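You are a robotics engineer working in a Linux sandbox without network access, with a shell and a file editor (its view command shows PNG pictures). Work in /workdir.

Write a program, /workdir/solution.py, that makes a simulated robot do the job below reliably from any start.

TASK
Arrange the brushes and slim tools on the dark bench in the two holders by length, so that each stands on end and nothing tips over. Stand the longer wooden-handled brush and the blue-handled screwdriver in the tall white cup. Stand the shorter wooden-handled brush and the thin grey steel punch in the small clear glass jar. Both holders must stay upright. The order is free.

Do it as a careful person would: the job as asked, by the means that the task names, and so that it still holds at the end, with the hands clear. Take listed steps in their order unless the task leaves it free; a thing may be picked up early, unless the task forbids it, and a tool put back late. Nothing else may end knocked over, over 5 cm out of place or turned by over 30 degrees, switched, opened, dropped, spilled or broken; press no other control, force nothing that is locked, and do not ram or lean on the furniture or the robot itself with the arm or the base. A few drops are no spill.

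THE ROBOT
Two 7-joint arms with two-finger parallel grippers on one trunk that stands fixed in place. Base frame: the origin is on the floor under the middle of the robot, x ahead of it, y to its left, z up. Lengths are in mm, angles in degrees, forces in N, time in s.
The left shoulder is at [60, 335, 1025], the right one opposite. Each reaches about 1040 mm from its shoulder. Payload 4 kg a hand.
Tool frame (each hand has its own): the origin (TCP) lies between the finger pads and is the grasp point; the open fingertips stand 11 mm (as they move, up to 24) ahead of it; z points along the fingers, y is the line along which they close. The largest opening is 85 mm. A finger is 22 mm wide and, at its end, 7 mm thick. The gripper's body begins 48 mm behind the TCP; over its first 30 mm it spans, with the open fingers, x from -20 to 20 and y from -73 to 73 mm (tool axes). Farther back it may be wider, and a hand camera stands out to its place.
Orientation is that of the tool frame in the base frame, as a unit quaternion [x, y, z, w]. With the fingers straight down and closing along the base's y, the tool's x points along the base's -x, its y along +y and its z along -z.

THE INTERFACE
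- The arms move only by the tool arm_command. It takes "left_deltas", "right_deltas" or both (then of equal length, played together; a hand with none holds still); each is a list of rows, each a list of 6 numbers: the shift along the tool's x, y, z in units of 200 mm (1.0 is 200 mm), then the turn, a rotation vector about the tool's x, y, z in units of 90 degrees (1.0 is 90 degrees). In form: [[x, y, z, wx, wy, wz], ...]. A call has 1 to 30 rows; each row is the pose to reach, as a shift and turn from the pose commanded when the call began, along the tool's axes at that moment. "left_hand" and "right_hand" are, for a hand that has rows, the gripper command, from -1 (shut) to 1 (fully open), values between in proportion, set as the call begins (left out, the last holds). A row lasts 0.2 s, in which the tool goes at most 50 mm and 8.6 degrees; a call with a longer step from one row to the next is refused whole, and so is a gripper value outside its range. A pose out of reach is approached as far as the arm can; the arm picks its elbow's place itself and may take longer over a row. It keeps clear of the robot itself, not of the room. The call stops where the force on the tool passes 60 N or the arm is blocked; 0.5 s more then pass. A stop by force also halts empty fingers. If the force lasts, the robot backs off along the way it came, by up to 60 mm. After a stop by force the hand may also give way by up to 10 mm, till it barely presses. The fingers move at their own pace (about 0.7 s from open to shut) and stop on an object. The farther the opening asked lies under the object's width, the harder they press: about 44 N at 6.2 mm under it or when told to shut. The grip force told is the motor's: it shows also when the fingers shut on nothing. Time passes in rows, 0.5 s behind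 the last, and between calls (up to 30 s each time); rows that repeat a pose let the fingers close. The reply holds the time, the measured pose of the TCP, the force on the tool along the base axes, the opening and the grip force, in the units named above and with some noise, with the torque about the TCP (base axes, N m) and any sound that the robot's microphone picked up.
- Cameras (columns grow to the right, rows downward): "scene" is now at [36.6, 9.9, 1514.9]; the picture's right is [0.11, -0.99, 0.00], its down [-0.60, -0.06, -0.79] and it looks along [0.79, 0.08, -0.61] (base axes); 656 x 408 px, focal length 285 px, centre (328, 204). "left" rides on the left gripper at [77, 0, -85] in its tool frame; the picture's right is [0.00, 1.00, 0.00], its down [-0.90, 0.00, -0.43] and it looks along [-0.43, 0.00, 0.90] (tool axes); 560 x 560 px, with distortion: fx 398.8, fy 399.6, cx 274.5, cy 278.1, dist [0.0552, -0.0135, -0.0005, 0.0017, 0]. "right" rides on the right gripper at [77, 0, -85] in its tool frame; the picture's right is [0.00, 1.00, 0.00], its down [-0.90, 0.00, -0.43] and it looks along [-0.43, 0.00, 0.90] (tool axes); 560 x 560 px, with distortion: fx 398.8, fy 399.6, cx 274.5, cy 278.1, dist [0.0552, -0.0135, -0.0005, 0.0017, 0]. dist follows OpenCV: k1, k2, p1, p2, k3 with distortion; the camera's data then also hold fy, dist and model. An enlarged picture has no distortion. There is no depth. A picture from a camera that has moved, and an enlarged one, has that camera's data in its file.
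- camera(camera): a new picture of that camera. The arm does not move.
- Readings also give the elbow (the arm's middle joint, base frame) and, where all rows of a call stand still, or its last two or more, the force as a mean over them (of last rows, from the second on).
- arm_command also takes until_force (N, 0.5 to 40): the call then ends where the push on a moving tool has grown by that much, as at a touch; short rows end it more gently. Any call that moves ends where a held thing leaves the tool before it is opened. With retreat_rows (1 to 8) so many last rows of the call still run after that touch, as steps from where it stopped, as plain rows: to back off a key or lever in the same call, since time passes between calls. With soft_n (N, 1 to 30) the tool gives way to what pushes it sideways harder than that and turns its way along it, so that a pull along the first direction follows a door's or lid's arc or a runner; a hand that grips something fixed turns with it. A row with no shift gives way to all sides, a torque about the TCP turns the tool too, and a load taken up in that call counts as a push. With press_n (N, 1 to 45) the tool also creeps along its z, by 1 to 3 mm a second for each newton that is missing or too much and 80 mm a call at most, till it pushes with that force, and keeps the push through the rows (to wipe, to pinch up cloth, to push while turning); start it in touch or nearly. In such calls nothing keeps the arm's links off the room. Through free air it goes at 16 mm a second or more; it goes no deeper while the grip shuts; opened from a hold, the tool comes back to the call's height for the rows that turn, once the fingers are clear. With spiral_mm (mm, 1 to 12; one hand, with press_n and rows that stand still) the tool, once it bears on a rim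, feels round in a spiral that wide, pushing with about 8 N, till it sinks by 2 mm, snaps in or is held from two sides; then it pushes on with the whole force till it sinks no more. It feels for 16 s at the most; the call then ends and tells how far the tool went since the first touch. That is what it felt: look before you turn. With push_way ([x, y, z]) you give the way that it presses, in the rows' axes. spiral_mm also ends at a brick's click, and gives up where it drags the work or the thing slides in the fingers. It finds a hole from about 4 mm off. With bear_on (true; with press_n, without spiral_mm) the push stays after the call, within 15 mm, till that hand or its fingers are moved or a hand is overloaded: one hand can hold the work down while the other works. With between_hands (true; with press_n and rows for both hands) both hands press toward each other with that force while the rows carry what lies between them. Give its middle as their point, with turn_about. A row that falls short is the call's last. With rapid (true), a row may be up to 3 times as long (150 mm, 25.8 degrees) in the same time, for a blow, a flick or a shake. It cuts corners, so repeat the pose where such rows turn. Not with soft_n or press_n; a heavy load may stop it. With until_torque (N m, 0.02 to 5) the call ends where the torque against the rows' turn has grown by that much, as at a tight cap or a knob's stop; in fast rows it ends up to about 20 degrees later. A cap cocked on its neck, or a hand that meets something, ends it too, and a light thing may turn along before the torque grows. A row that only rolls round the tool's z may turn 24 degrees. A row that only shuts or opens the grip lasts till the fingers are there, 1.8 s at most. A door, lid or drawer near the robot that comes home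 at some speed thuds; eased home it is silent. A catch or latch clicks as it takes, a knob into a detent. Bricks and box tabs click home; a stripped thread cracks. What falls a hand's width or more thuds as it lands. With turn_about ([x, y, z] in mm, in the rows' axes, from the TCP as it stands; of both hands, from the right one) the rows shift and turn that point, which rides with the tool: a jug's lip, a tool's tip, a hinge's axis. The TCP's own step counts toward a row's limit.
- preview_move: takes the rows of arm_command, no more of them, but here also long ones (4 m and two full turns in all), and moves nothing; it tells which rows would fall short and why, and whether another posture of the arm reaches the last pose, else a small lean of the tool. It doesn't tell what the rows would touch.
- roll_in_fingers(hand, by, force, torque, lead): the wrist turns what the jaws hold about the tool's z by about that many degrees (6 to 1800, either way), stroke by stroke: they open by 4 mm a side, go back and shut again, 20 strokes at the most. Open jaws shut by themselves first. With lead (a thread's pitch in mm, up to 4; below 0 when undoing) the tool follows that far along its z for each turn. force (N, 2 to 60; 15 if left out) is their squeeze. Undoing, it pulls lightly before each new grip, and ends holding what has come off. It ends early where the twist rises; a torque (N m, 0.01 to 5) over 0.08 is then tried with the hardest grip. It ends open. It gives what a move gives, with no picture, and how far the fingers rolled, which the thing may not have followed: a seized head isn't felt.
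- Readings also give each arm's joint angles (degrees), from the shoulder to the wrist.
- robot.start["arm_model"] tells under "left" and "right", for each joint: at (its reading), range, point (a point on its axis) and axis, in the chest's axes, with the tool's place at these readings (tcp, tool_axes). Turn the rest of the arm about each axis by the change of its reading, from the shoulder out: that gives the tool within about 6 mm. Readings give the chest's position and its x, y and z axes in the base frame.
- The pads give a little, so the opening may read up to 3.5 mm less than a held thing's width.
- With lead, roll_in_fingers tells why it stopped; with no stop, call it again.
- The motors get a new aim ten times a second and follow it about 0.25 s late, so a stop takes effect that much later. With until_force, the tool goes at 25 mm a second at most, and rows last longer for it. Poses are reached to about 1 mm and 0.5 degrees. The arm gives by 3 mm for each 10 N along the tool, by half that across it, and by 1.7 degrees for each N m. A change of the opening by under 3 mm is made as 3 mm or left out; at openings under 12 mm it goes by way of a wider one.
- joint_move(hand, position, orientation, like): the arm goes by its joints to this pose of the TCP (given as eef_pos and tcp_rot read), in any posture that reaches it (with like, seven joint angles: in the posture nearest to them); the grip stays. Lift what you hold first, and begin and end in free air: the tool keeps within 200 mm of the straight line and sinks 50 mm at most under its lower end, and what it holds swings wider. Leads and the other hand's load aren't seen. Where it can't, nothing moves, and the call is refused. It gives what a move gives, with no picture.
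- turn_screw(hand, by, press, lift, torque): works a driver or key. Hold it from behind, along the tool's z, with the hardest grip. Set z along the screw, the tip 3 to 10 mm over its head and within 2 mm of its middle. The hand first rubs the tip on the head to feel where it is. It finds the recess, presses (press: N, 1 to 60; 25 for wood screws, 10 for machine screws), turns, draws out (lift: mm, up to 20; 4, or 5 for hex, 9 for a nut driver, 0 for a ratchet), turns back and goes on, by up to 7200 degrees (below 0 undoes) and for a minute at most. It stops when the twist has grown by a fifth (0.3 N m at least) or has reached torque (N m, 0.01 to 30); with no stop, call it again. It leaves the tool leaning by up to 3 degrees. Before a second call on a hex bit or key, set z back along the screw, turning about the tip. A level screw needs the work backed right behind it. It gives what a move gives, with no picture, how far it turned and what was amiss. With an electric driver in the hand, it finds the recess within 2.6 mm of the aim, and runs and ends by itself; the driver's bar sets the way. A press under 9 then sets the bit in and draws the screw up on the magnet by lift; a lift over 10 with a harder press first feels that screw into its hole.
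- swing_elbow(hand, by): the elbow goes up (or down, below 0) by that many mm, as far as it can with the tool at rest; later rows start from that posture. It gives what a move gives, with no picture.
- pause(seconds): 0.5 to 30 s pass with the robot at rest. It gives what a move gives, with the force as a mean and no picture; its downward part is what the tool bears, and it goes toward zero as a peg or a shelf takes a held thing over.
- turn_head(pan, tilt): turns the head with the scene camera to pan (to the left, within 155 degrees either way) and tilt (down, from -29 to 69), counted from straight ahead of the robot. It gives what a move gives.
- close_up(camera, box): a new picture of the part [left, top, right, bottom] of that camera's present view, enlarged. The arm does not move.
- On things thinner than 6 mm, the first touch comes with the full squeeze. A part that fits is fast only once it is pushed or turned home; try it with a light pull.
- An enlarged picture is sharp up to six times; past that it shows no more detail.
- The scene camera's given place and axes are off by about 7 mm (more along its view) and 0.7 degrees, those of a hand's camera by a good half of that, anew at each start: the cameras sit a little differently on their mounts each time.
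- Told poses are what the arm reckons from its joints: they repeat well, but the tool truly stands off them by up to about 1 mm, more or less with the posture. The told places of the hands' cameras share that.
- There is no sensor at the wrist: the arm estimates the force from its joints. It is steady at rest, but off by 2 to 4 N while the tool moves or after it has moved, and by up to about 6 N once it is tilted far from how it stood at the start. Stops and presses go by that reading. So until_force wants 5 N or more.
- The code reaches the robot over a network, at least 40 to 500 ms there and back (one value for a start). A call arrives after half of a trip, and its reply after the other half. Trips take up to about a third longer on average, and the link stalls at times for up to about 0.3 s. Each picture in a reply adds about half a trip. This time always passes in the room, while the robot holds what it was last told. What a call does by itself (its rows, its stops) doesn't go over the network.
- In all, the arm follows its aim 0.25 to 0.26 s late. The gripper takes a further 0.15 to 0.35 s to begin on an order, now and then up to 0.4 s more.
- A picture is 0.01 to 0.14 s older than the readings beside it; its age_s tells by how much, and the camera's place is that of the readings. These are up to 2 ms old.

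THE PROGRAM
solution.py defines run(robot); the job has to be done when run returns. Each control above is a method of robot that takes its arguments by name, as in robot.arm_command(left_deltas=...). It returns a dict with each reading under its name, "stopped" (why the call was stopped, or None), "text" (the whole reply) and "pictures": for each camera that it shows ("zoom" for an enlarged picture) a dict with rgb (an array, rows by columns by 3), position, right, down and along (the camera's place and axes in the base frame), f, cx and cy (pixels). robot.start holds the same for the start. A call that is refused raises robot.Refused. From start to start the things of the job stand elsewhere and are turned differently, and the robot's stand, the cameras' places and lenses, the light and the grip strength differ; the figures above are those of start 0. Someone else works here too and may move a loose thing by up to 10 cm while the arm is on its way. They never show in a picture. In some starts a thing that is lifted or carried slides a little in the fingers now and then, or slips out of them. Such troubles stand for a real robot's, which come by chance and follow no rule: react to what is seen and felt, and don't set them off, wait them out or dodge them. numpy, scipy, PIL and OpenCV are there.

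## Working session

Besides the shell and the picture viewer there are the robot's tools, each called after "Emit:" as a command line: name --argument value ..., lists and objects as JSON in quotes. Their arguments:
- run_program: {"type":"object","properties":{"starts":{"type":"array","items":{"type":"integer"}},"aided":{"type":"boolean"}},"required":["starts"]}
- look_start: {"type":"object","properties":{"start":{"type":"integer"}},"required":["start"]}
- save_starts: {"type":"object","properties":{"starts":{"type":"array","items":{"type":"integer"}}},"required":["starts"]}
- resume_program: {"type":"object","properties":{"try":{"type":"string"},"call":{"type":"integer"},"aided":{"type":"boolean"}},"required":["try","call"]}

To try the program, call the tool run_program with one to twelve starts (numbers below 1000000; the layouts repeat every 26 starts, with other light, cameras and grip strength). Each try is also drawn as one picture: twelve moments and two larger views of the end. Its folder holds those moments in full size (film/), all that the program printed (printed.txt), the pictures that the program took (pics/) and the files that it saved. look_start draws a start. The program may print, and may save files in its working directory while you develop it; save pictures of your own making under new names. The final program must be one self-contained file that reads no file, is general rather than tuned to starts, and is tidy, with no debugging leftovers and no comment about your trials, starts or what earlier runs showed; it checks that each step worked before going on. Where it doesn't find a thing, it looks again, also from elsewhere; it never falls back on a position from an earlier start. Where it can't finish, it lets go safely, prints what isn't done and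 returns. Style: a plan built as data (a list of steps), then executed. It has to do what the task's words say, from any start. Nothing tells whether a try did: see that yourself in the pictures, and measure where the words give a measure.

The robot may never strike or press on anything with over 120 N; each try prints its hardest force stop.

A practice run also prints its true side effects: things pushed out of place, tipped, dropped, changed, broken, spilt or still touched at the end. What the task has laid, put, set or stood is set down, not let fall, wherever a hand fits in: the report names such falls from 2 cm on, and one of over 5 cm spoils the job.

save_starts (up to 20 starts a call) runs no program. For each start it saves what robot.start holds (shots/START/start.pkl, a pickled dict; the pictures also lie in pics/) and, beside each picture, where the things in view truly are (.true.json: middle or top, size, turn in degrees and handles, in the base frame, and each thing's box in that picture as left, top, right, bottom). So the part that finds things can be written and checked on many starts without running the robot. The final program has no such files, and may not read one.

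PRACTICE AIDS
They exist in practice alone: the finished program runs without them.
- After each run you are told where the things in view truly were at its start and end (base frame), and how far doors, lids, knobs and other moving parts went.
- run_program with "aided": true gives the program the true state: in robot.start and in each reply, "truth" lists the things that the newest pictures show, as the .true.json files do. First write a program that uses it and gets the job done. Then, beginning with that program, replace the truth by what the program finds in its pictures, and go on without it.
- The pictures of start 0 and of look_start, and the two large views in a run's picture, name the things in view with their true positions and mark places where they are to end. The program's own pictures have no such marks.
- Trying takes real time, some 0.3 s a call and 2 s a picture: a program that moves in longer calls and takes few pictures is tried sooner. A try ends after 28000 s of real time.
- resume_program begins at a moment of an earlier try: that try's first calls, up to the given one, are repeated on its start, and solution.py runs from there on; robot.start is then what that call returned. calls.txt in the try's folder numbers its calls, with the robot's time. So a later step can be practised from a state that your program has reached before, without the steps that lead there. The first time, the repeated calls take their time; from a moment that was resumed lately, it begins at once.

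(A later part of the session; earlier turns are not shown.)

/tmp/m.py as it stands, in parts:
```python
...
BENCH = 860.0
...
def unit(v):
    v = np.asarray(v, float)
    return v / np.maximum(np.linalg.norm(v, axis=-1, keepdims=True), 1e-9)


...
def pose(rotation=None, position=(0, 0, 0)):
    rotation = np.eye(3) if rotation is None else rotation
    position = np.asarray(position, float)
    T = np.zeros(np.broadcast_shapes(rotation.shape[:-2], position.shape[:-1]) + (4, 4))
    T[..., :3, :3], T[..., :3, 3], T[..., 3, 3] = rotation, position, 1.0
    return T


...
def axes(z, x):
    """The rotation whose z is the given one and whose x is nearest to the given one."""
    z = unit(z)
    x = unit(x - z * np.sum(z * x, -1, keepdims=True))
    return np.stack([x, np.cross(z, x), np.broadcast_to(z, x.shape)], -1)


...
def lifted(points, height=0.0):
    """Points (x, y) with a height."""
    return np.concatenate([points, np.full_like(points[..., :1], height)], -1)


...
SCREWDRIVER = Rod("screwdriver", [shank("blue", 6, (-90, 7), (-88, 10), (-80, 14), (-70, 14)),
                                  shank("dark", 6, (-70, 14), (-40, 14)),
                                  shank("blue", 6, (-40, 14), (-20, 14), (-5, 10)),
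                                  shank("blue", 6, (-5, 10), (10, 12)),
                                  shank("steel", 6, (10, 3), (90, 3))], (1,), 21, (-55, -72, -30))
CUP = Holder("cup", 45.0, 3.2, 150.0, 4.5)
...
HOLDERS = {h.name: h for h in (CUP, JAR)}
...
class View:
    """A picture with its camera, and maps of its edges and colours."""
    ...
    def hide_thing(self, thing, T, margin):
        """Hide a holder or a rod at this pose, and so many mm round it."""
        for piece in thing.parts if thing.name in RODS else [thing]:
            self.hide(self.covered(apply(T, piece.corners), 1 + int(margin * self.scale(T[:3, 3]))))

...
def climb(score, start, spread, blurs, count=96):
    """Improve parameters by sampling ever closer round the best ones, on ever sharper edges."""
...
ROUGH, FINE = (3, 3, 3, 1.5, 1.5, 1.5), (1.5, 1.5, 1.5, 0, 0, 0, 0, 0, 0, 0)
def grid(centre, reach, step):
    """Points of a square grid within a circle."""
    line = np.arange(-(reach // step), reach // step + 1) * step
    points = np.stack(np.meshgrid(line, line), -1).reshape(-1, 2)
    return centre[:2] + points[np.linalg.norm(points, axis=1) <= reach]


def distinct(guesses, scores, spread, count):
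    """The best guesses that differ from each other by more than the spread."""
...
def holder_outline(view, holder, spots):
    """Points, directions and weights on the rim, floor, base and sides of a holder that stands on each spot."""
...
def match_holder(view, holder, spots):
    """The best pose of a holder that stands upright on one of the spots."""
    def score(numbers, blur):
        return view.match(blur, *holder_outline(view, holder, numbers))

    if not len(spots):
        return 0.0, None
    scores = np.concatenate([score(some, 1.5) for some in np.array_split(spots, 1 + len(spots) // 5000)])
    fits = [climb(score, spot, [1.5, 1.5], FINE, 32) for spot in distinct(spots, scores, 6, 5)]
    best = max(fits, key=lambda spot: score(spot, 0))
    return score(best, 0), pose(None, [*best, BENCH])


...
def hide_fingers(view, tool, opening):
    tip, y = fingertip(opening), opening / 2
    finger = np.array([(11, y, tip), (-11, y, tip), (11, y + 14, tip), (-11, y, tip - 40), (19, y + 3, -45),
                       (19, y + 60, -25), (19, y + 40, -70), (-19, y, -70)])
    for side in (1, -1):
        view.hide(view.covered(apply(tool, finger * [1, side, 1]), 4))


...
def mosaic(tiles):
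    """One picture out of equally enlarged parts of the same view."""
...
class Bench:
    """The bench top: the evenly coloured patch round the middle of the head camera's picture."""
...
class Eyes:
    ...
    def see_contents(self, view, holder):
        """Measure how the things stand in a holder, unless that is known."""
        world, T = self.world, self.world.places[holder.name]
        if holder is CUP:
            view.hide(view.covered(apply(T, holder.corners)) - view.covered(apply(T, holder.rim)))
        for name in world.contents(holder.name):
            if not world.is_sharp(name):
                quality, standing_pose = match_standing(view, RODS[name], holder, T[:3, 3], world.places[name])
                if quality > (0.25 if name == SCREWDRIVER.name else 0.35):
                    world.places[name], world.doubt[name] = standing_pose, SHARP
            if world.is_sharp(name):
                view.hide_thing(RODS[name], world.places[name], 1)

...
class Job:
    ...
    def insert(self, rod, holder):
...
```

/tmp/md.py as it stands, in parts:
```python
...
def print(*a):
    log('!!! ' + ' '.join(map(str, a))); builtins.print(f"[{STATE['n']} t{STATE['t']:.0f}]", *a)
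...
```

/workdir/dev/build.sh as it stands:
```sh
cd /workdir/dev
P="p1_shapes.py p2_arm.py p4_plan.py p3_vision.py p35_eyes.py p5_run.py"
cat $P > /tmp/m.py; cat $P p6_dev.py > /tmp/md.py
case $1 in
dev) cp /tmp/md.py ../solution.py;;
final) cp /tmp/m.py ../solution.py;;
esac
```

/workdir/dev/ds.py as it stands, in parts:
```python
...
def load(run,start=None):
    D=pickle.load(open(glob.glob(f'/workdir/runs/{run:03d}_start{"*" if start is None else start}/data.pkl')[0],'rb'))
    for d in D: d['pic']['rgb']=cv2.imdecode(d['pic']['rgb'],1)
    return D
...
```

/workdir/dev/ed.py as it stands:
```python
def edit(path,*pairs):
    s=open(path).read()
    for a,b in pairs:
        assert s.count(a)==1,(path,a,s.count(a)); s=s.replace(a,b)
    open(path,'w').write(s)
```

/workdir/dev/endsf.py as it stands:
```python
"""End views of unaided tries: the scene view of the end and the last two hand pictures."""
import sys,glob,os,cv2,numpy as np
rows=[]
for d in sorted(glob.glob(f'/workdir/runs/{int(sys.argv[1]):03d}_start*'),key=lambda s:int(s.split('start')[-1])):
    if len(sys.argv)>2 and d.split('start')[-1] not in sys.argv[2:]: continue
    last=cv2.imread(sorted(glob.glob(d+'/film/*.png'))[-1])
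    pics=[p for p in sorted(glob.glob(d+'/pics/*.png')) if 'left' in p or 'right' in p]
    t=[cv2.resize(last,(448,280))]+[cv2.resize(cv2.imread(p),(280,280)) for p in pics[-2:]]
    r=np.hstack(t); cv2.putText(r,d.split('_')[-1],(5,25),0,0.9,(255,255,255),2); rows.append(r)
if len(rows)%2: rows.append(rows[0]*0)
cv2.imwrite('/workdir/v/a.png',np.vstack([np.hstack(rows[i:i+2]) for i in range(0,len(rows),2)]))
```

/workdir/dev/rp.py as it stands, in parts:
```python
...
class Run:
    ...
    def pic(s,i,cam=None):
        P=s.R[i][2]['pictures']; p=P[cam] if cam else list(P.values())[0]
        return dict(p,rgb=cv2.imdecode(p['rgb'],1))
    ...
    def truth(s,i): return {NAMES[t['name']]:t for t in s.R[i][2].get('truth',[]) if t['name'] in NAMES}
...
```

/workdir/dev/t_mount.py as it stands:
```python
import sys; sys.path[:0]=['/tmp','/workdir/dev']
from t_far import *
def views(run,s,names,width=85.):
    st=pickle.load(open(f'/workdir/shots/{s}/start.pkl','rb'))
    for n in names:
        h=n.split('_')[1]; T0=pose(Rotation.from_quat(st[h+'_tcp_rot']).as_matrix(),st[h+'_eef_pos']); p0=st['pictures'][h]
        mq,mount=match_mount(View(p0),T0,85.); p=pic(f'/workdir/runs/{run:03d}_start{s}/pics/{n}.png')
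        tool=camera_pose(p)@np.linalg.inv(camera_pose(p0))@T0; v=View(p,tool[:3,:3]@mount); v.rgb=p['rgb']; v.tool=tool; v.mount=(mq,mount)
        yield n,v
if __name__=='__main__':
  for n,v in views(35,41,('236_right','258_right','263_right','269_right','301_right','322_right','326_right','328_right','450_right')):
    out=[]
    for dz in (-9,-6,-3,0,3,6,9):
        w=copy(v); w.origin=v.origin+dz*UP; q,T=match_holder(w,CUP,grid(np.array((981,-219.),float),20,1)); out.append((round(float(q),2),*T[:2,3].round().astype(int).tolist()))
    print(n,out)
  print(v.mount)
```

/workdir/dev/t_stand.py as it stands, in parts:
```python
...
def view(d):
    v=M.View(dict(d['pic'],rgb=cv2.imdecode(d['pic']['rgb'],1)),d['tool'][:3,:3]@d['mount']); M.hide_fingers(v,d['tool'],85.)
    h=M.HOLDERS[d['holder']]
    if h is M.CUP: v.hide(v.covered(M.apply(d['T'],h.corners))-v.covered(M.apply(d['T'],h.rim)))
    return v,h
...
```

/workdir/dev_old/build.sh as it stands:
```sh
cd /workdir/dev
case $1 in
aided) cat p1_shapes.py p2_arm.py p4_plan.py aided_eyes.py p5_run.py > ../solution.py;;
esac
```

```bash
cd /workdir; python3 - <<'E'
import sys; sys.path.insert(0,'dev')
from ed import edit
edit('dev/p3_vision.py',
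('''    """The best pose of a holder that stands upright on one of the spots."""
    def score(numbers, blur):
        return view.match(blur, *holder_outline(view, holder, numbers))

    if not len(spots):
        return 0.0, None
    scores = np.concatenate([score(some, 1.5) for some in np.array_split(spots, 1 + len(spots) // 5000)])
    fits = [climb(score, spot, [1.5, 1.5], FINE, 32) for spot in distinct(spots, scores, 6, 5)]
    best = max(fits, key=lambda spot: score(spot, 0))
    return score(best, 0), pose(None, [*best, BENCH])
''','''    """The best pose of a holder that stands upright on one of the spots; it may look a little nearer or farther."""
    def score(numbers, blur):
        points, directions, weights = holder_outline(view, holder, numbers[..., :2])
        farther = numbers[..., 2:] * unit(lifted(numbers[..., :2], holder.top) - view.origin)
        match = view.match(blur, points + farther[..., None, :], directions, weights)
        return match - 0.02 * np.log1p((numbers[..., 2] / 4) ** 2)

    if not len(spots):
        return 0.0, None
    guesses = lifted(spots)
    scores = np.concatenate([score(some, 1.5) for some in np.array_split(guesses, 1 + len(guesses) // 5000)])
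    fits = [climb(score, guess, [1.5, 1.5, 3], FINE, 64) for guess in distinct(guesses, scores, 6, 5)]
    best = max(fits, key=lambda numbers: score(numbers, 0))
    return score(best, 0), pose(None, [*best[:2], BENCH])
'''))
edit('dev/p35_eyes.py',('''if quality > (0.25 if name == SCREWDRIVER.name else 0.35):''','''if quality > (0.25 if holder is CUP else 0.35):'''))
E
sh dev/build.sh none; diff solution.py dev_old/final_v22.py && echo "solution still v22"
OMP_NUM_THREADS=1 python3 - <<'E'
import sys; sys.path[:0]=['/tmp','/workdir/dev']
from t_mount import *
for n,v in views(35,41,('236_right','258_right','263_right','269_right','301_right','322_right','326_right','328_right','450_right')):
    q,T=match_holder(v,CUP,grid(np.array((981.3,-219.6),float),120,2)); print(n,round(q,2),T[:2,3].round(1))
E
cat > dev/t_false.py <<'E'
import sys,pickle; sys.path[:0]=['/tmp','/workdir/dev']
import m,m22,numpy as np,cv2
from multiprocessing import Pool
D=pickle.load(open('/workdir/dev/holders.pkl','rb'))[::6]
def one(d):
    out=[]
    for M in (m22,m):
        v=M.View(dict(d['pic'],rgb=cv2.imdecode(d['pic']['rgb'],1)),d['tool'][:3,:3]@d['mount']); M.hide_fingers(v,d['tool'],d['width']); h=M.HOLDERS[d['holder']]
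        spots=M.grid(d['c'],200,2); spots=spots[np.linalg.norm(spots-d['c'][:2],axis=1)>60]
        rays=M.lifted(spots,M.BENCH)-v.origin; spots=spots[rays@v.axes[2]>.7*np.linalg.norm(rays,axis=1)]
        out.append(M.match_holder(v,h,spots)[0])
    return d['holder'],*out
if __name__=='__main__':
    with Pool(2) as p: R=p.map(one,D,4)
    for h in ('cup','jar'):
        for k in (1,2): print(h,('old','new')[k-1],np.percentile([r[k] for r in R if r[0]==h],[50,90,97,100]).round(3))
E
time OMP_NUM_THREADS=1 python3 dev/t_false.py; cat dev/tv.py | head -50
```

```text
solution still v22
236_right 0.65 [ 983.7 -218.9]
258_right 0.66 [ 983.9 -218. ]
263_right 0.57 [ 985.3 -219. ]
269_right 0.55 [ 983.9 -216. ]
301_right 0.59 [ 983.4 -217.7]
322_right 0.62 [ 983.7 -218.9]
326_right 0.59 [ 983.1 -219. ]
328_right 0.52 [ 984.1 -219.1]
450_right 0.63 [ 983.4 -218.4]
cup old [0.185 0.225 0.247 0.468]
cup new [0.189 0.225 0.248 0.468]
jar old [0.143 0.227 0.272 0.297]
jar new [0.144 0.227 0.272 0.299]
import sys,time; sys.path.insert(0,'/workdir/dev'); sys.path.insert(0,'/tmp')
from ds import *
from m import *
np.set_printoptions(suppress=True,precision=1,linewidth=170)
RUNS=[(9,1)]+[(10,s) for s in (0,4,7,8,10,11)]
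def mounts(s):
    st=pickle.load(open(f'/workdir/shots/{s}/start.pkl','rb'))
    return {h:match_mount(View(st['pictures'][h]),pose(Rotation.from_quat(st[h+'_tcp_rot']).as_matrix(),st[h+'_eef_pos']),st[h+'_width'])[1] for h in HANDS}
def view_of(d,M,fingers=True):
    h=d['camera']
    if h=='scene': return View(d['pic'])
    v=View(d['pic'],d['poses'][h][:3,:3]@M[h])
    if fingers: hide_fingers(v,d['poses'][h],d['widths'][h])
    return v
def draw(v,rgb,items,z=2):
    im=cv2.resize(rgb,None,fx=z,fy=z,interpolation=cv2.INTER_CUBIC); im[cv2.resize(v.open,None,fx=z,fy=z)<.5]//=2
    for name,T in items:
        if T is None: continue
        P=holder_outline(v,HOLDERS[name],T[:2,3])[0] if name in HOLDERS else apply(T,outline(v,RODS[name],T)[0])
        for u in v.project(P): cv2.circle(im,tuple(int(k) for k in (u+.5)*z),1,(255,0,255),-1)
    return im
real	2m11.861s
user	3m55.958s
sys	0m21.582s
```

```bash
cd /workdir; cat > dev/t_survey.py <<'E'
import sys,glob,pickle; sys.path[:0]=['/tmp','/workdir/dev']
import m,m22,numpy as np,cv2
from rp import Run
from multiprocessing import Pool
def one(name):
    r=Run(name); idx=[i for i,x in enumerate(r.R[:40]) if x[0]=='close_up']; idx=[i for k,i in enumerate(idx) if i==idx[0]+k]
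    tiles=[r.pic(i) for i in idx]; wide=r.pic(idx[0]-1); t={}
    for i in idx: t.update(r.truth(i))
    out=[]
    for M in (m22,m):
        v=M.View(M.mosaic(tiles)); spots=M.Bench(M.View(wide)).spots(4,0)
        for n,h in M.HOLDERS.items():
            q,T=M.match_holder(v,h,spots)
            if q>.3: v.hide_thing(h,T,2)
            if n in t: out.append((M.__name__,n,q,np.linalg.norm(T[:2,3]-t[n]['centre'][:2])))
    return out
if __name__=='__main__':
    names=[f.split('/')[-2] for f in sorted(glob.glob('/workdir/runs/*/replies.pkl')) if int(f.split('/')[-2][:3]) in (17,19,20)]
    with Pool(2) as p: R=[x for o in p.map(one,names,1) for x in o]
    for n in ('cup','jar'):
        for k in ('m22','m'):
            r=[x for x in R if x[:2]==(k,n)]; print(n,k,len(r),'q',np.percentile([x[2] for x in r],[0,10,50,90]).round(2),'err',np.percentile([x[3] for x in r],[50,75,90,100]).round())
E
time OMP_NUM_THREADS=1 python3 dev/t_survey.py
```

```text
cup m22 36 q [0.43 0.46 0.51 0.55] err [12. 21. 23. 33.]
cup m 36 q [0.43 0.47 0.51 0.56] err [12. 22. 23. 33.]
jar m22 36 q [0.26 0.31 0.36 0.42] err [11. 16. 21. 28.]
jar m 36 q [0.27 0.31 0.37 0.43] err [12. 16. 21. 28.]
real	1m40.353s
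user	3m6.014s
sys	0m9.895s
```

```bash
cd /workdir; sh dev/build.sh final; cp solution.py dev_old/final_v23.py; diff dev_old/final_v22.py solution.py; python3 -m pyflakes solution.py 2>&1 | head; awk 'length>125' solution.py | wc -l; time OMP_NUM_THREADS=1 timeout 500 python3 dev/mock.py 0 8 15 24 25 2>&1 | tail -8
```

```text
1083c1083
<     """The best pose of a holder that stands upright on one of the spots."""
---
>     """The best pose of a holder that stands upright on one of the spots; it may look a little nearer or farther."""
1085c1085,1088
<         return view.match(blur, *holder_outline(view, holder, numbers))
---
>         points, directions, weights = holder_outline(view, holder, numbers[..., :2])
>         farther = numbers[..., 2:] * unit(lifted(numbers[..., :2], holder.top) - view.origin)
>         match = view.match(blur, points + farther[..., None, :], directions, weights)
>         return match - 0.02 * np.log1p((numbers[..., 2] / 4) ** 2)
1089,1092c1092,1096
<     scores = np.concatenate([score(some, 1.5) for some in np.array_split(spots, 1 + len(spots) // 5000)])
<     fits = [climb(score, spot, [1.5, 1.5], FINE, 32) for spot in distinct(spots, scores, 6, 5)]
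<     best = max(fits, key=lambda spot: score(spot, 0))
<     return score(best, 0), pose(None, [*best, BENCH])
---
>     guesses = lifted(spots)
>     scores = np.concatenate([score(some, 1.5) for some in np.array_split(guesses, 1 + len(guesses) // 5000)])
>     fits = [climb(score, guess, [1.5, 1.5, 3], FINE, 64) for guess in distinct(guesses, scores, 6, 5)]
>     best = max(fits, key=lambda numbers: score(numbers, 0))
>     return score(best, 0), pose(None, [*best[:2], BENCH])
1293c1297
<                 if quality > (0.25 if name == SCREWDRIVER.name else 0.35):
---
>                 if quality > (0.25 if holder is CUP else 0.35):
python3.13: No module named pyflakes
0
Done: all four stand in their holders.
    short:r+1/35/0 c0.6 s12 | punch:l+1/35/0 c2.4 s6 | long :r+1/18/0 c1.5 s25 | screw:r+1/18/0 c1.6 s8 sim 513s cpu 9s
--- 24
Done: all four stand in their holders.
    short:l+1/27/0 c1.4 s12 | punch:l+1/27/0 c1.7 s6 | long :r-1/27/12 c3.1 s25 | screw:r+1/10/0 c3.1 s8 sim 544s cpu 8s
--- 25
Done: all four stand in their holders.
    short:l-1/35/0 c0.4 s13 | punch:l+1/35/0 c1.3 s7 | long :r+1/10/0 c3.4 s25 | screw:l-1/15/0M-55 c0.2 | screw:r+1/10/0 c2.5 s8 sim 577s cpu 12s
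real	0m56.831s
user	0m56.428s
sys	0m0.342s
```

Emit:
run_program --starts '[43,44,45,46,47,48,49]'

```text
start 43: the program ran to its end; ended at 476 s after 192 calls; force stops 0; side effects: none; picture: runs/037_start43/film.png
truly, at the start (base frame, mm): paste brush middle [629.0, 387.0, 872.0], turned 76.0 degrees; catch jar middle [976.0, 148.0, 905.0], turned -110.0 degrees; pin punch middle [527.0, 396.0, 865.0], turned -77.0 degrees; brass brush middle [703.0, -27.0, 875.0], turned -7.0 degrees; condensate cup middle [882.0, -43.0, 935.0], turned -117.0 degrees; screwdriver middle [586.0, 174.0, 872.0], turned 74.0 degrees
truly, at the end (base frame, mm): paste brush middle [979.0, 158.0, 929.0], turned -109.0 degrees; catch jar middle [976.0, 148.0, 905.0], turned -111.0 degrees; pin punch middle [966.0, 135.0, 934.0], turned 49.0 degrees; brass brush middle [901.0, -43.0, 956.0], turned -179.0 degrees; condensate cup middle [883.0, -43.0, 935.0], turned -117.0 degrees; screwdriver middle [882.0, -68.0, 954.0], turned 116.0 degrees
Done: all four stand in their holders.

start 44: the program ran to its end; ended at 480 s after 191 calls; force stops 0; side effects: none; picture: runs/037_start44/film.png
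truly, at the start (base frame, mm): paste brush middle [596.0, 225.0, 872.0], turned 53.0 degrees; catch jar middle [824.0, 116.0, 905.0], turned -58.0 degrees; pin punch middle [781.0, 301.0, 865.0], turned 40.0 degrees; brass brush middle [776.0, -307.0, 875.0], turned -14.0 degrees; condensate cup middle [818.0, -120.0, 935.0], turned 148.0 degrees; screwdriver middle [596.0, -36.0, 872.0], turned 102.0 degrees
truly, at the end (base frame, mm): paste brush middle [827.0, 106.0, 929.0], turned 95.0 degrees; catch jar middle [824.0, 116.0, 905.0], turned -58.0 degrees; pin punch middle [817.0, 130.0, 933.0], turned -63.0 degrees; brass brush middle [846.0, -122.0, 959.0], turned 174.0 degrees; condensate cup middle [818.0, -120.0, 935.0], turned 148.0 degrees; screwdriver middle [794.0, -114.0, 954.0], turned -18.0 degrees
Done: all four stand in their holders.

start 45: the program ran to its end; ended at 673 s after 297 calls; force stops 0; side effects: none; picture: runs/037_start45/film.png
truly, at the start (base frame, mm): paste brush middle [517.0, 109.0, 872.0], turned -171.0 degrees; catch jar middle [731.0, 49.0, 905.0], turned -55.0 degrees; pin punch middle [699.0, 196.0, 865.0], turned -89.0 degrees; brass brush middle [616.0, -385.0, 875.0], turned 165.0 degrees; condensate cup middle [687.0, -197.0, 935.0], turned 162.0 degrees; screwdriver middle [508.0, -115.0, 872.0], turned 111.0 degrees
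truly, at the end (base frame, mm): paste brush middle [746.0, 57.0, 927.0], turned 23.0 degrees; catch jar middle [731.0, 49.0, 905.0], turned -55.0 degrees; pin punch middle [727.0, 33.0, 934.0], turned 66.0 degrees; brass brush middle [695.0, -182.0, 962.0], turned 68.0 degrees; condensate cup middle [687.0, -196.0, 935.0], turned 162.0 degrees; screwdriver middle [664.0, -203.0, 954.0], turned 17.0 degrees
fetch 'short brush' 'jar': the short brush slipped out of the fingers
insert 'long brush' 'cup': the long brush slipped out of the fingers
insert 'long brush' 'cup': the long brush slipped out of the fingers
Done: all four stand in their holders.

start 46: the program ran to its end; ended at 568 s after 250 calls; force stops 0; side effects: none; picture: runs/037_start46/film.png
truly, at the start (base frame, mm): paste brush middle [552.0, 213.0, 872.0], turned -58.0 degrees; catch jar middle [791.0, 404.0, 905.0], turned 132.0 degrees; pin punch middle [554.0, 320.0, 865.0], turned -5.0 degrees; brass brush middle [793.0, -232.0, 875.0], turned -168.0 degrees; condensate cup middle [714.0, -93.0, 935.0], turned -30.0 degrees; screwdriver middle [790.0, 49.0, 872.0], turned -2.0 degrees
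truly, at the end (base frame, mm): paste brush middle [796.0, 413.0, 929.0], turned -118.0 degrees; catch jar middle [791.0, 404.0, 905.0], turned 132.0 degrees; pin punch middle [780.0, 391.0, 934.0], turned 43.0 degrees; brass brush middle [728.0, -110.0, 964.0], turned -43.0 degrees; condensate cup middle [714.0, -94.0, 935.0], turned -29.0 degrees; screwdriver middle [700.0, -77.0, 954.0], turned -50.0 degrees
fetch 'long brush' 'cup': the long brush slipped out of the fingers
fetch 'long brush' 'cup': the long brush slipped out of the fingers
Done: all four stand in their holders.

start 47: the program ran to its end; ended at 713 s after 311 calls; force stops 0; side effects: none; picture: runs/037_start47/film.png
truly, at the start (base frame, mm): paste brush middle [616.0, 95.0, 872.0], turned 174.0 degrees; catch jar middle [777.0, 261.0, 905.0], turned 25.0 degrees; pin punch middle [630.0, 427.0, 865.0], turned -115.0 degrees; brass brush middle [784.0, -291.0, 875.0], turned -7.0 degrees; condensate cup middle [790.0, -125.0, 935.0], turned -30.0 degrees; screwdriver middle [584.0, 19.0, 872.0], turned 5.0 degrees
truly, at the end (base frame, mm): paste brush middle [786.0, 253.0, 929.0], turned -42.0 degrees; catch jar middle [777.0, 261.0, 905.0], turned 25.0 degrees; pin punch middle [769.0, 276.0, 934.0], turned -67.0 degrees; brass brush middle [819.0, -127.0, 960.0], turned 176.0 degrees; condensate cup middle [791.0, -125.0, 935.0], turned -31.0 degrees; screwdriver middle [766.0, -121.0, 954.0], turned -35.0 degrees
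Done: all four stand in their holders.

start 48: the program ran to its end; ended at 573 s after 244 calls; force stops 0; side effects: none; picture: runs/037_start48/film.png
truly, at the start (base frame, mm): paste brush middle [544.0, 301.0, 872.0], turned 0.0 degrees; catch jar middle [568.0, 121.0, 905.0], turned 37.0 degrees; pin punch middle [664.0, 229.0, 865.0], turned -139.0 degrees; brass brush middle [694.0, -146.0, 875.0], turned -30.0 degrees; condensate cup middle [606.0, -11.0, 935.0], turned 46.0 degrees; screwdriver middle [448.0, 171.0, 872.0], turned -85.0 degrees
truly, at the end (base frame, mm): paste brush middle [578.0, 121.0, 929.0], turned -168.0 degrees; catch jar middle [568.0, 121.0, 905.0], turned 37.0 degrees; pin punch middle [552.0, 120.0, 934.0], turned -4.0 degrees; brass brush middle [633.0, -16.0, 959.0], turned 176.0 degrees; condensate cup middle [606.0, -11.0, 935.0], turned 46.0 degrees; screwdriver middle [582.0, -6.0, 954.0], turned -34.0 degrees
insert 'short brush' 'jar': the jar seems to have moved
fetch 'long brush' 'cup': the long brush does not lie as the grip was planned
Done: all four stand in their holders.

start 49: the program ran to its end; ended at 464 s after 192 calls; force stops 0; side effects: none; picture: runs/037_start49/film.png
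truly, at the start (base frame, mm): paste brush middle [614.0, 134.0, 872.0], turned 144.0 degrees; catch jar middle [912.0, 93.0, 905.0], turned -81.0 degrees; pin punch middle [530.0, 129.0, 865.0], turned -93.0 degrees; brass brush middle [896.0, -342.0, 875.0], turned -173.0 degrees; condensate cup middle [523.0, -263.0, 935.0], turned -169.0 degrees; screwdriver middle [651.0, -60.0, 872.0], turned -41.0 degrees
truly, at the end (base frame, mm): paste brush middle [926.0, 96.0, 929.0], turned 13.0 degrees; catch jar middle [912.0, 93.0, 905.0], turned -81.0 degrees; pin punch middle [906.0, 78.0, 934.0], turned 60.0 degrees; brass brush middle [541.0, -270.0, 964.0], turned -32.0 degrees; condensate cup middle [523.0, -263.0, 935.0], turned -169.0 degrees; screwdriver middle [508.0, -246.0, 954.0], turned -48.0 degrees
Done: all four stand in their holders.
```

```bash
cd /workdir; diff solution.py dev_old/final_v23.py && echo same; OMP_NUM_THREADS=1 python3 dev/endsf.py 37
```

```text
same
```

View /workdir/v/a.png

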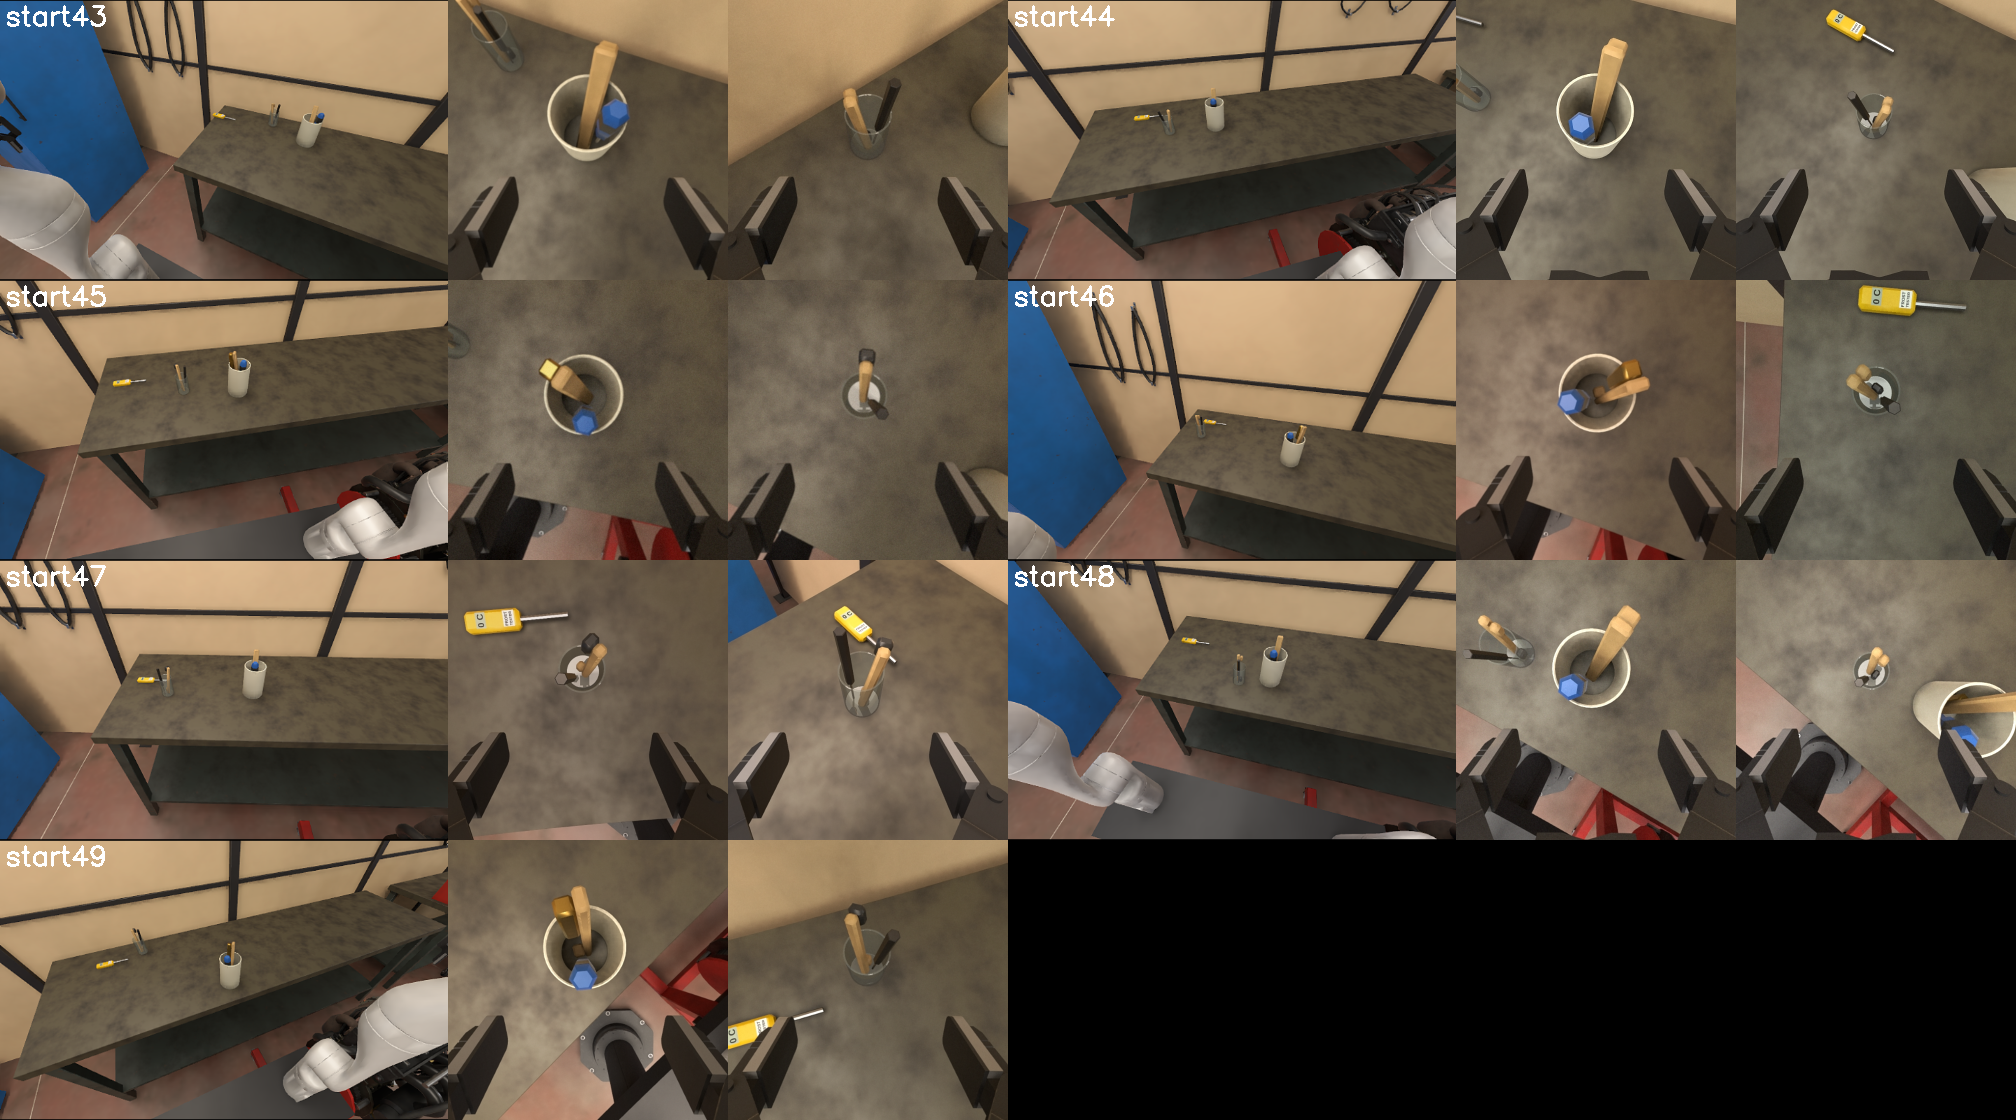

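Emit:
run_program --starts '[67,76,77,130,135,138]'

```text
start 67: the program ran to its end; ended at 525 s after 191 calls; force stops 0; side effects: none; picture: runs/038_start67/film.png
truly, at the start (base frame, mm): paste brush middle [544.0, 154.0, 872.0], turned 4.0 degrees; catch jar middle [863.0, -31.0, 905.0], turned 28.0 degrees; pin punch middle [846.0, 413.0, 865.0], turned 63.0 degrees; brass brush middle [559.0, -189.0, 875.0], turned -31.0 degrees; condensate cup middle [981.0, -219.0, 935.0], turned -81.0 degrees; screwdriver middle [565.0, -31.0, 872.0], turned -15.0 degrees
truly, at the end (base frame, mm): paste brush middle [862.0, -18.0, 929.0], turned -65.0 degrees; catch jar middle [863.0, -31.0, 905.0], turned 28.0 degrees; pin punch middle [860.0, -40.0, 929.0], turned 30.0 degrees; brass brush middle [1005.0, -207.0, 960.0], turned -143.0 degrees; condensate cup middle [982.0, -219.0, 935.0], turned -80.0 degrees; screwdriver middle [978.0, -199.0, 953.0], turned -126.0 degrees
Done: all four stand in their holders.

start 76: the program ran to its end; ended at 458 s after 206 calls; force stops 0; side effects: none; picture: runs/038_start76/film.png
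truly, at the start (base frame, mm): paste brush middle [560.0, 170.0, 872.0], turned -38.0 degrees; catch jar middle [976.0, 92.0, 905.0], turned 130.0 degrees; pin punch middle [670.0, 297.0, 865.0], turned 53.0 degrees; brass brush middle [793.0, -185.0, 875.0], turned 115.0 degrees; condensate cup middle [984.0, -248.0, 935.0], turned -65.0 degrees; screwdriver middle [607.0, -252.0, 872.0], turned 158.0 degrees
truly, at the end (base frame, mm): paste brush middle [978.0, 102.0, 929.0], turned -102.0 degrees; catch jar middle [976.0, 92.0, 905.0], turned 129.0 degrees; pin punch middle [966.0, 79.0, 934.0], turned 31.0 degrees; brass brush middle [989.0, -267.0, 964.0], turned -83.0 degrees; condensate cup middle [984.0, -247.0, 935.0], turned -64.0 degrees; screwdriver middle [977.0, -238.0, 948.0], turned 44.0 degrees
Done: all four stand in their holders.

start 77: the program ran to its end; ended at 503 s after 225 calls; force stops 0; side effects: none; picture: runs/038_start77/film.png
truly, at the start (base frame, mm): paste brush middle [797.0, 149.0, 872.0], turned 178.0 degrees; catch jar middle [755.0, 356.0, 905.0], turned -129.0 degrees; pin punch middle [655.0, 499.0, 865.0], turned 99.0 degrees; brass brush middle [820.0, -178.0, 875.0], turned -14.0 degrees; condensate cup middle [1010.0, -83.0, 935.0], turned -75.0 degrees; screwdriver middle [585.0, 281.0, 872.0], turned 108.0 degrees
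truly, at the end (base frame, mm): paste brush middle [768.0, 366.0, 927.0], turned 38.0 degrees; catch jar middle [755.0, 356.0, 905.0], turned -129.0 degrees; pin punch middle [759.0, 340.0, 934.0], turned 94.0 degrees; brass brush middle [1033.0, -67.0, 959.0], turned -148.0 degrees; condensate cup middle [1010.0, -83.0, 935.0], turned -75.0 degrees; screwdriver middle [1024.0, -104.0, 954.0], turned 109.0 degrees
Done: all four stand in their holders.

start 130: the program ran to its end; ended at 616 s after 219 calls; force stops 0; side effects: none; picture: runs/038_start130/film.png
truly, at the start (base frame, mm): paste brush middle [651.0, 88.0, 872.0], turned -61.0 degrees; catch jar middle [962.0, 172.0, 905.0], turned 141.0 degrees; pin punch middle [569.0, 246.0, 865.0], turned -142.0 degrees; brass brush middle [697.0, -305.0, 875.0], turned -129.0 degrees; condensate cup middle [780.0, 150.0, 935.0], turned 145.0 degrees; screwdriver middle [552.0, 65.0, 872.0], turned -70.0 degrees
truly, at the end (base frame, mm): paste brush middle [968.0, 182.0, 929.0], turned -113.0 degrees; catch jar middle [962.0, 172.0, 905.0], turned 141.0 degrees; pin punch middle [954.0, 158.0, 934.0], turned 58.0 degrees; brass brush middle [712.0, 181.0, 964.0], turned -27.0 degrees; condensate cup middle [693.0, 187.0, 935.0], turned 146.0 degrees; screwdriver middle [673.0, 200.0, 954.0], turned -35.0 degrees
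fetch 'short brush' 'jar': the short brush does not lie as the grip was planned
Done: all four stand in their holders.

start 135: the program ran to its end; ended at 519 s after 213 calls; force stops 0; side effects: none; picture: runs/038_start135/film.png
truly, at the start (base frame, mm): paste brush middle [477.0, 87.0, 872.0], turned -1.0 degrees; catch jar middle [503.0, 183.0, 905.0], turned 78.0 degrees; pin punch middle [506.0, 346.0, 865.0], turned -32.0 degrees; brass brush middle [680.0, -354.0, 875.0], turned -83.0 degrees; condensate cup middle [695.0, -9.0, 935.0], turned 136.0 degrees; screwdriver middle [449.0, -186.0, 872.0], turned 108.0 degrees
truly, at the end (base frame, mm): paste brush middle [513.0, 182.0, 929.0], turned 164.0 degrees; catch jar middle [503.0, 183.0, 905.0], turned 78.0 degrees; pin punch middle [486.0, 184.0, 934.0], turned -9.0 degrees; brass brush middle [700.0, -101.0, 964.0], turned -6.0 degrees; condensate cup middle [681.0, -96.0, 935.0], turned 135.0 degrees; screwdriver middle [660.0, -86.0, 954.0], turned -36.0 degrees
insert 'long brush' 'cup': the long brush slipped out of the fingers
Done: all four stand in their holders.

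start 138: the program ran to its end; ended at 710 s after 298 calls; force stops 0; side effects: none; picture: runs/038_start138/film.png
truly, at the start (base frame, mm): paste brush middle [677.0, 112.0, 872.0], turned -130.0 degrees; catch jar middle [754.0, -92.0, 905.0], turned -11.0 degrees; pin punch middle [765.0, 224.0, 865.0], turned -107.0 degrees; brass brush middle [867.0, -414.0, 875.0], turned -145.0 degrees; condensate cup middle [625.0, -54.0, 935.0], turned 179.0 degrees; screwdriver middle [634.0, -296.0, 872.0], turned 27.0 degrees
truly, at the end (base frame, mm): paste brush middle [767.0, -92.0, 929.0], turned -11.0 degrees; catch jar middle [754.0, -92.0, 905.0], turned -11.0 degrees; pin punch middle [740.0, -84.0, 934.0], turned -30.0 degrees; brass brush middle [723.0, -10.0, 964.0], turned -20.0 degrees; condensate cup middle [703.0, -3.0, 935.0], turned 178.0 degrees; screwdriver middle [684.0, 7.0, 954.0], turned -36.0 degrees
fetch 'short brush' 'jar': the short brush does not lie as the grip was planned
fetch 'short brush' 'jar': the short brush does not sit in the fingers as it should
withdraw: the short brush slipped out of the fingers
Done: all four stand in their holders.
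```

```bash
cd /workdir; diff solution.py dev_old/final_v23.py && echo same; OMP_NUM_THREADS=1 python3 dev/endsf.py 38; cp v/a.png v/ends38.png; python3 - <<'E'
import cv2,glob,numpy as np,os
rows=[]
for s in (130,135,138):
    t=[]
    for p in sorted(glob.glob(f'/workdir/runs/038_start{s}/film/*.png'))[:8]:
        im=cv2.imread(p); h,w=im.shape[:2]; im=cv2.resize(im[int(.15*h):int(.8*h),int(.15*w):int(.8*w)],(480,300),interpolation=cv2.INTER_CUBIC)
        cv2.putText(im,f'{s} {os.path.basename(p)[3:-4]}',(5,22),0,0.7,(255,255,255),2); t.append(im)
    rows+=[np.hstack(t[:4]),np.hstack(t[4:])]
cv2.imwrite('/workdir/v/b.png',np.vstack(rows))
E
```

```text
same
```

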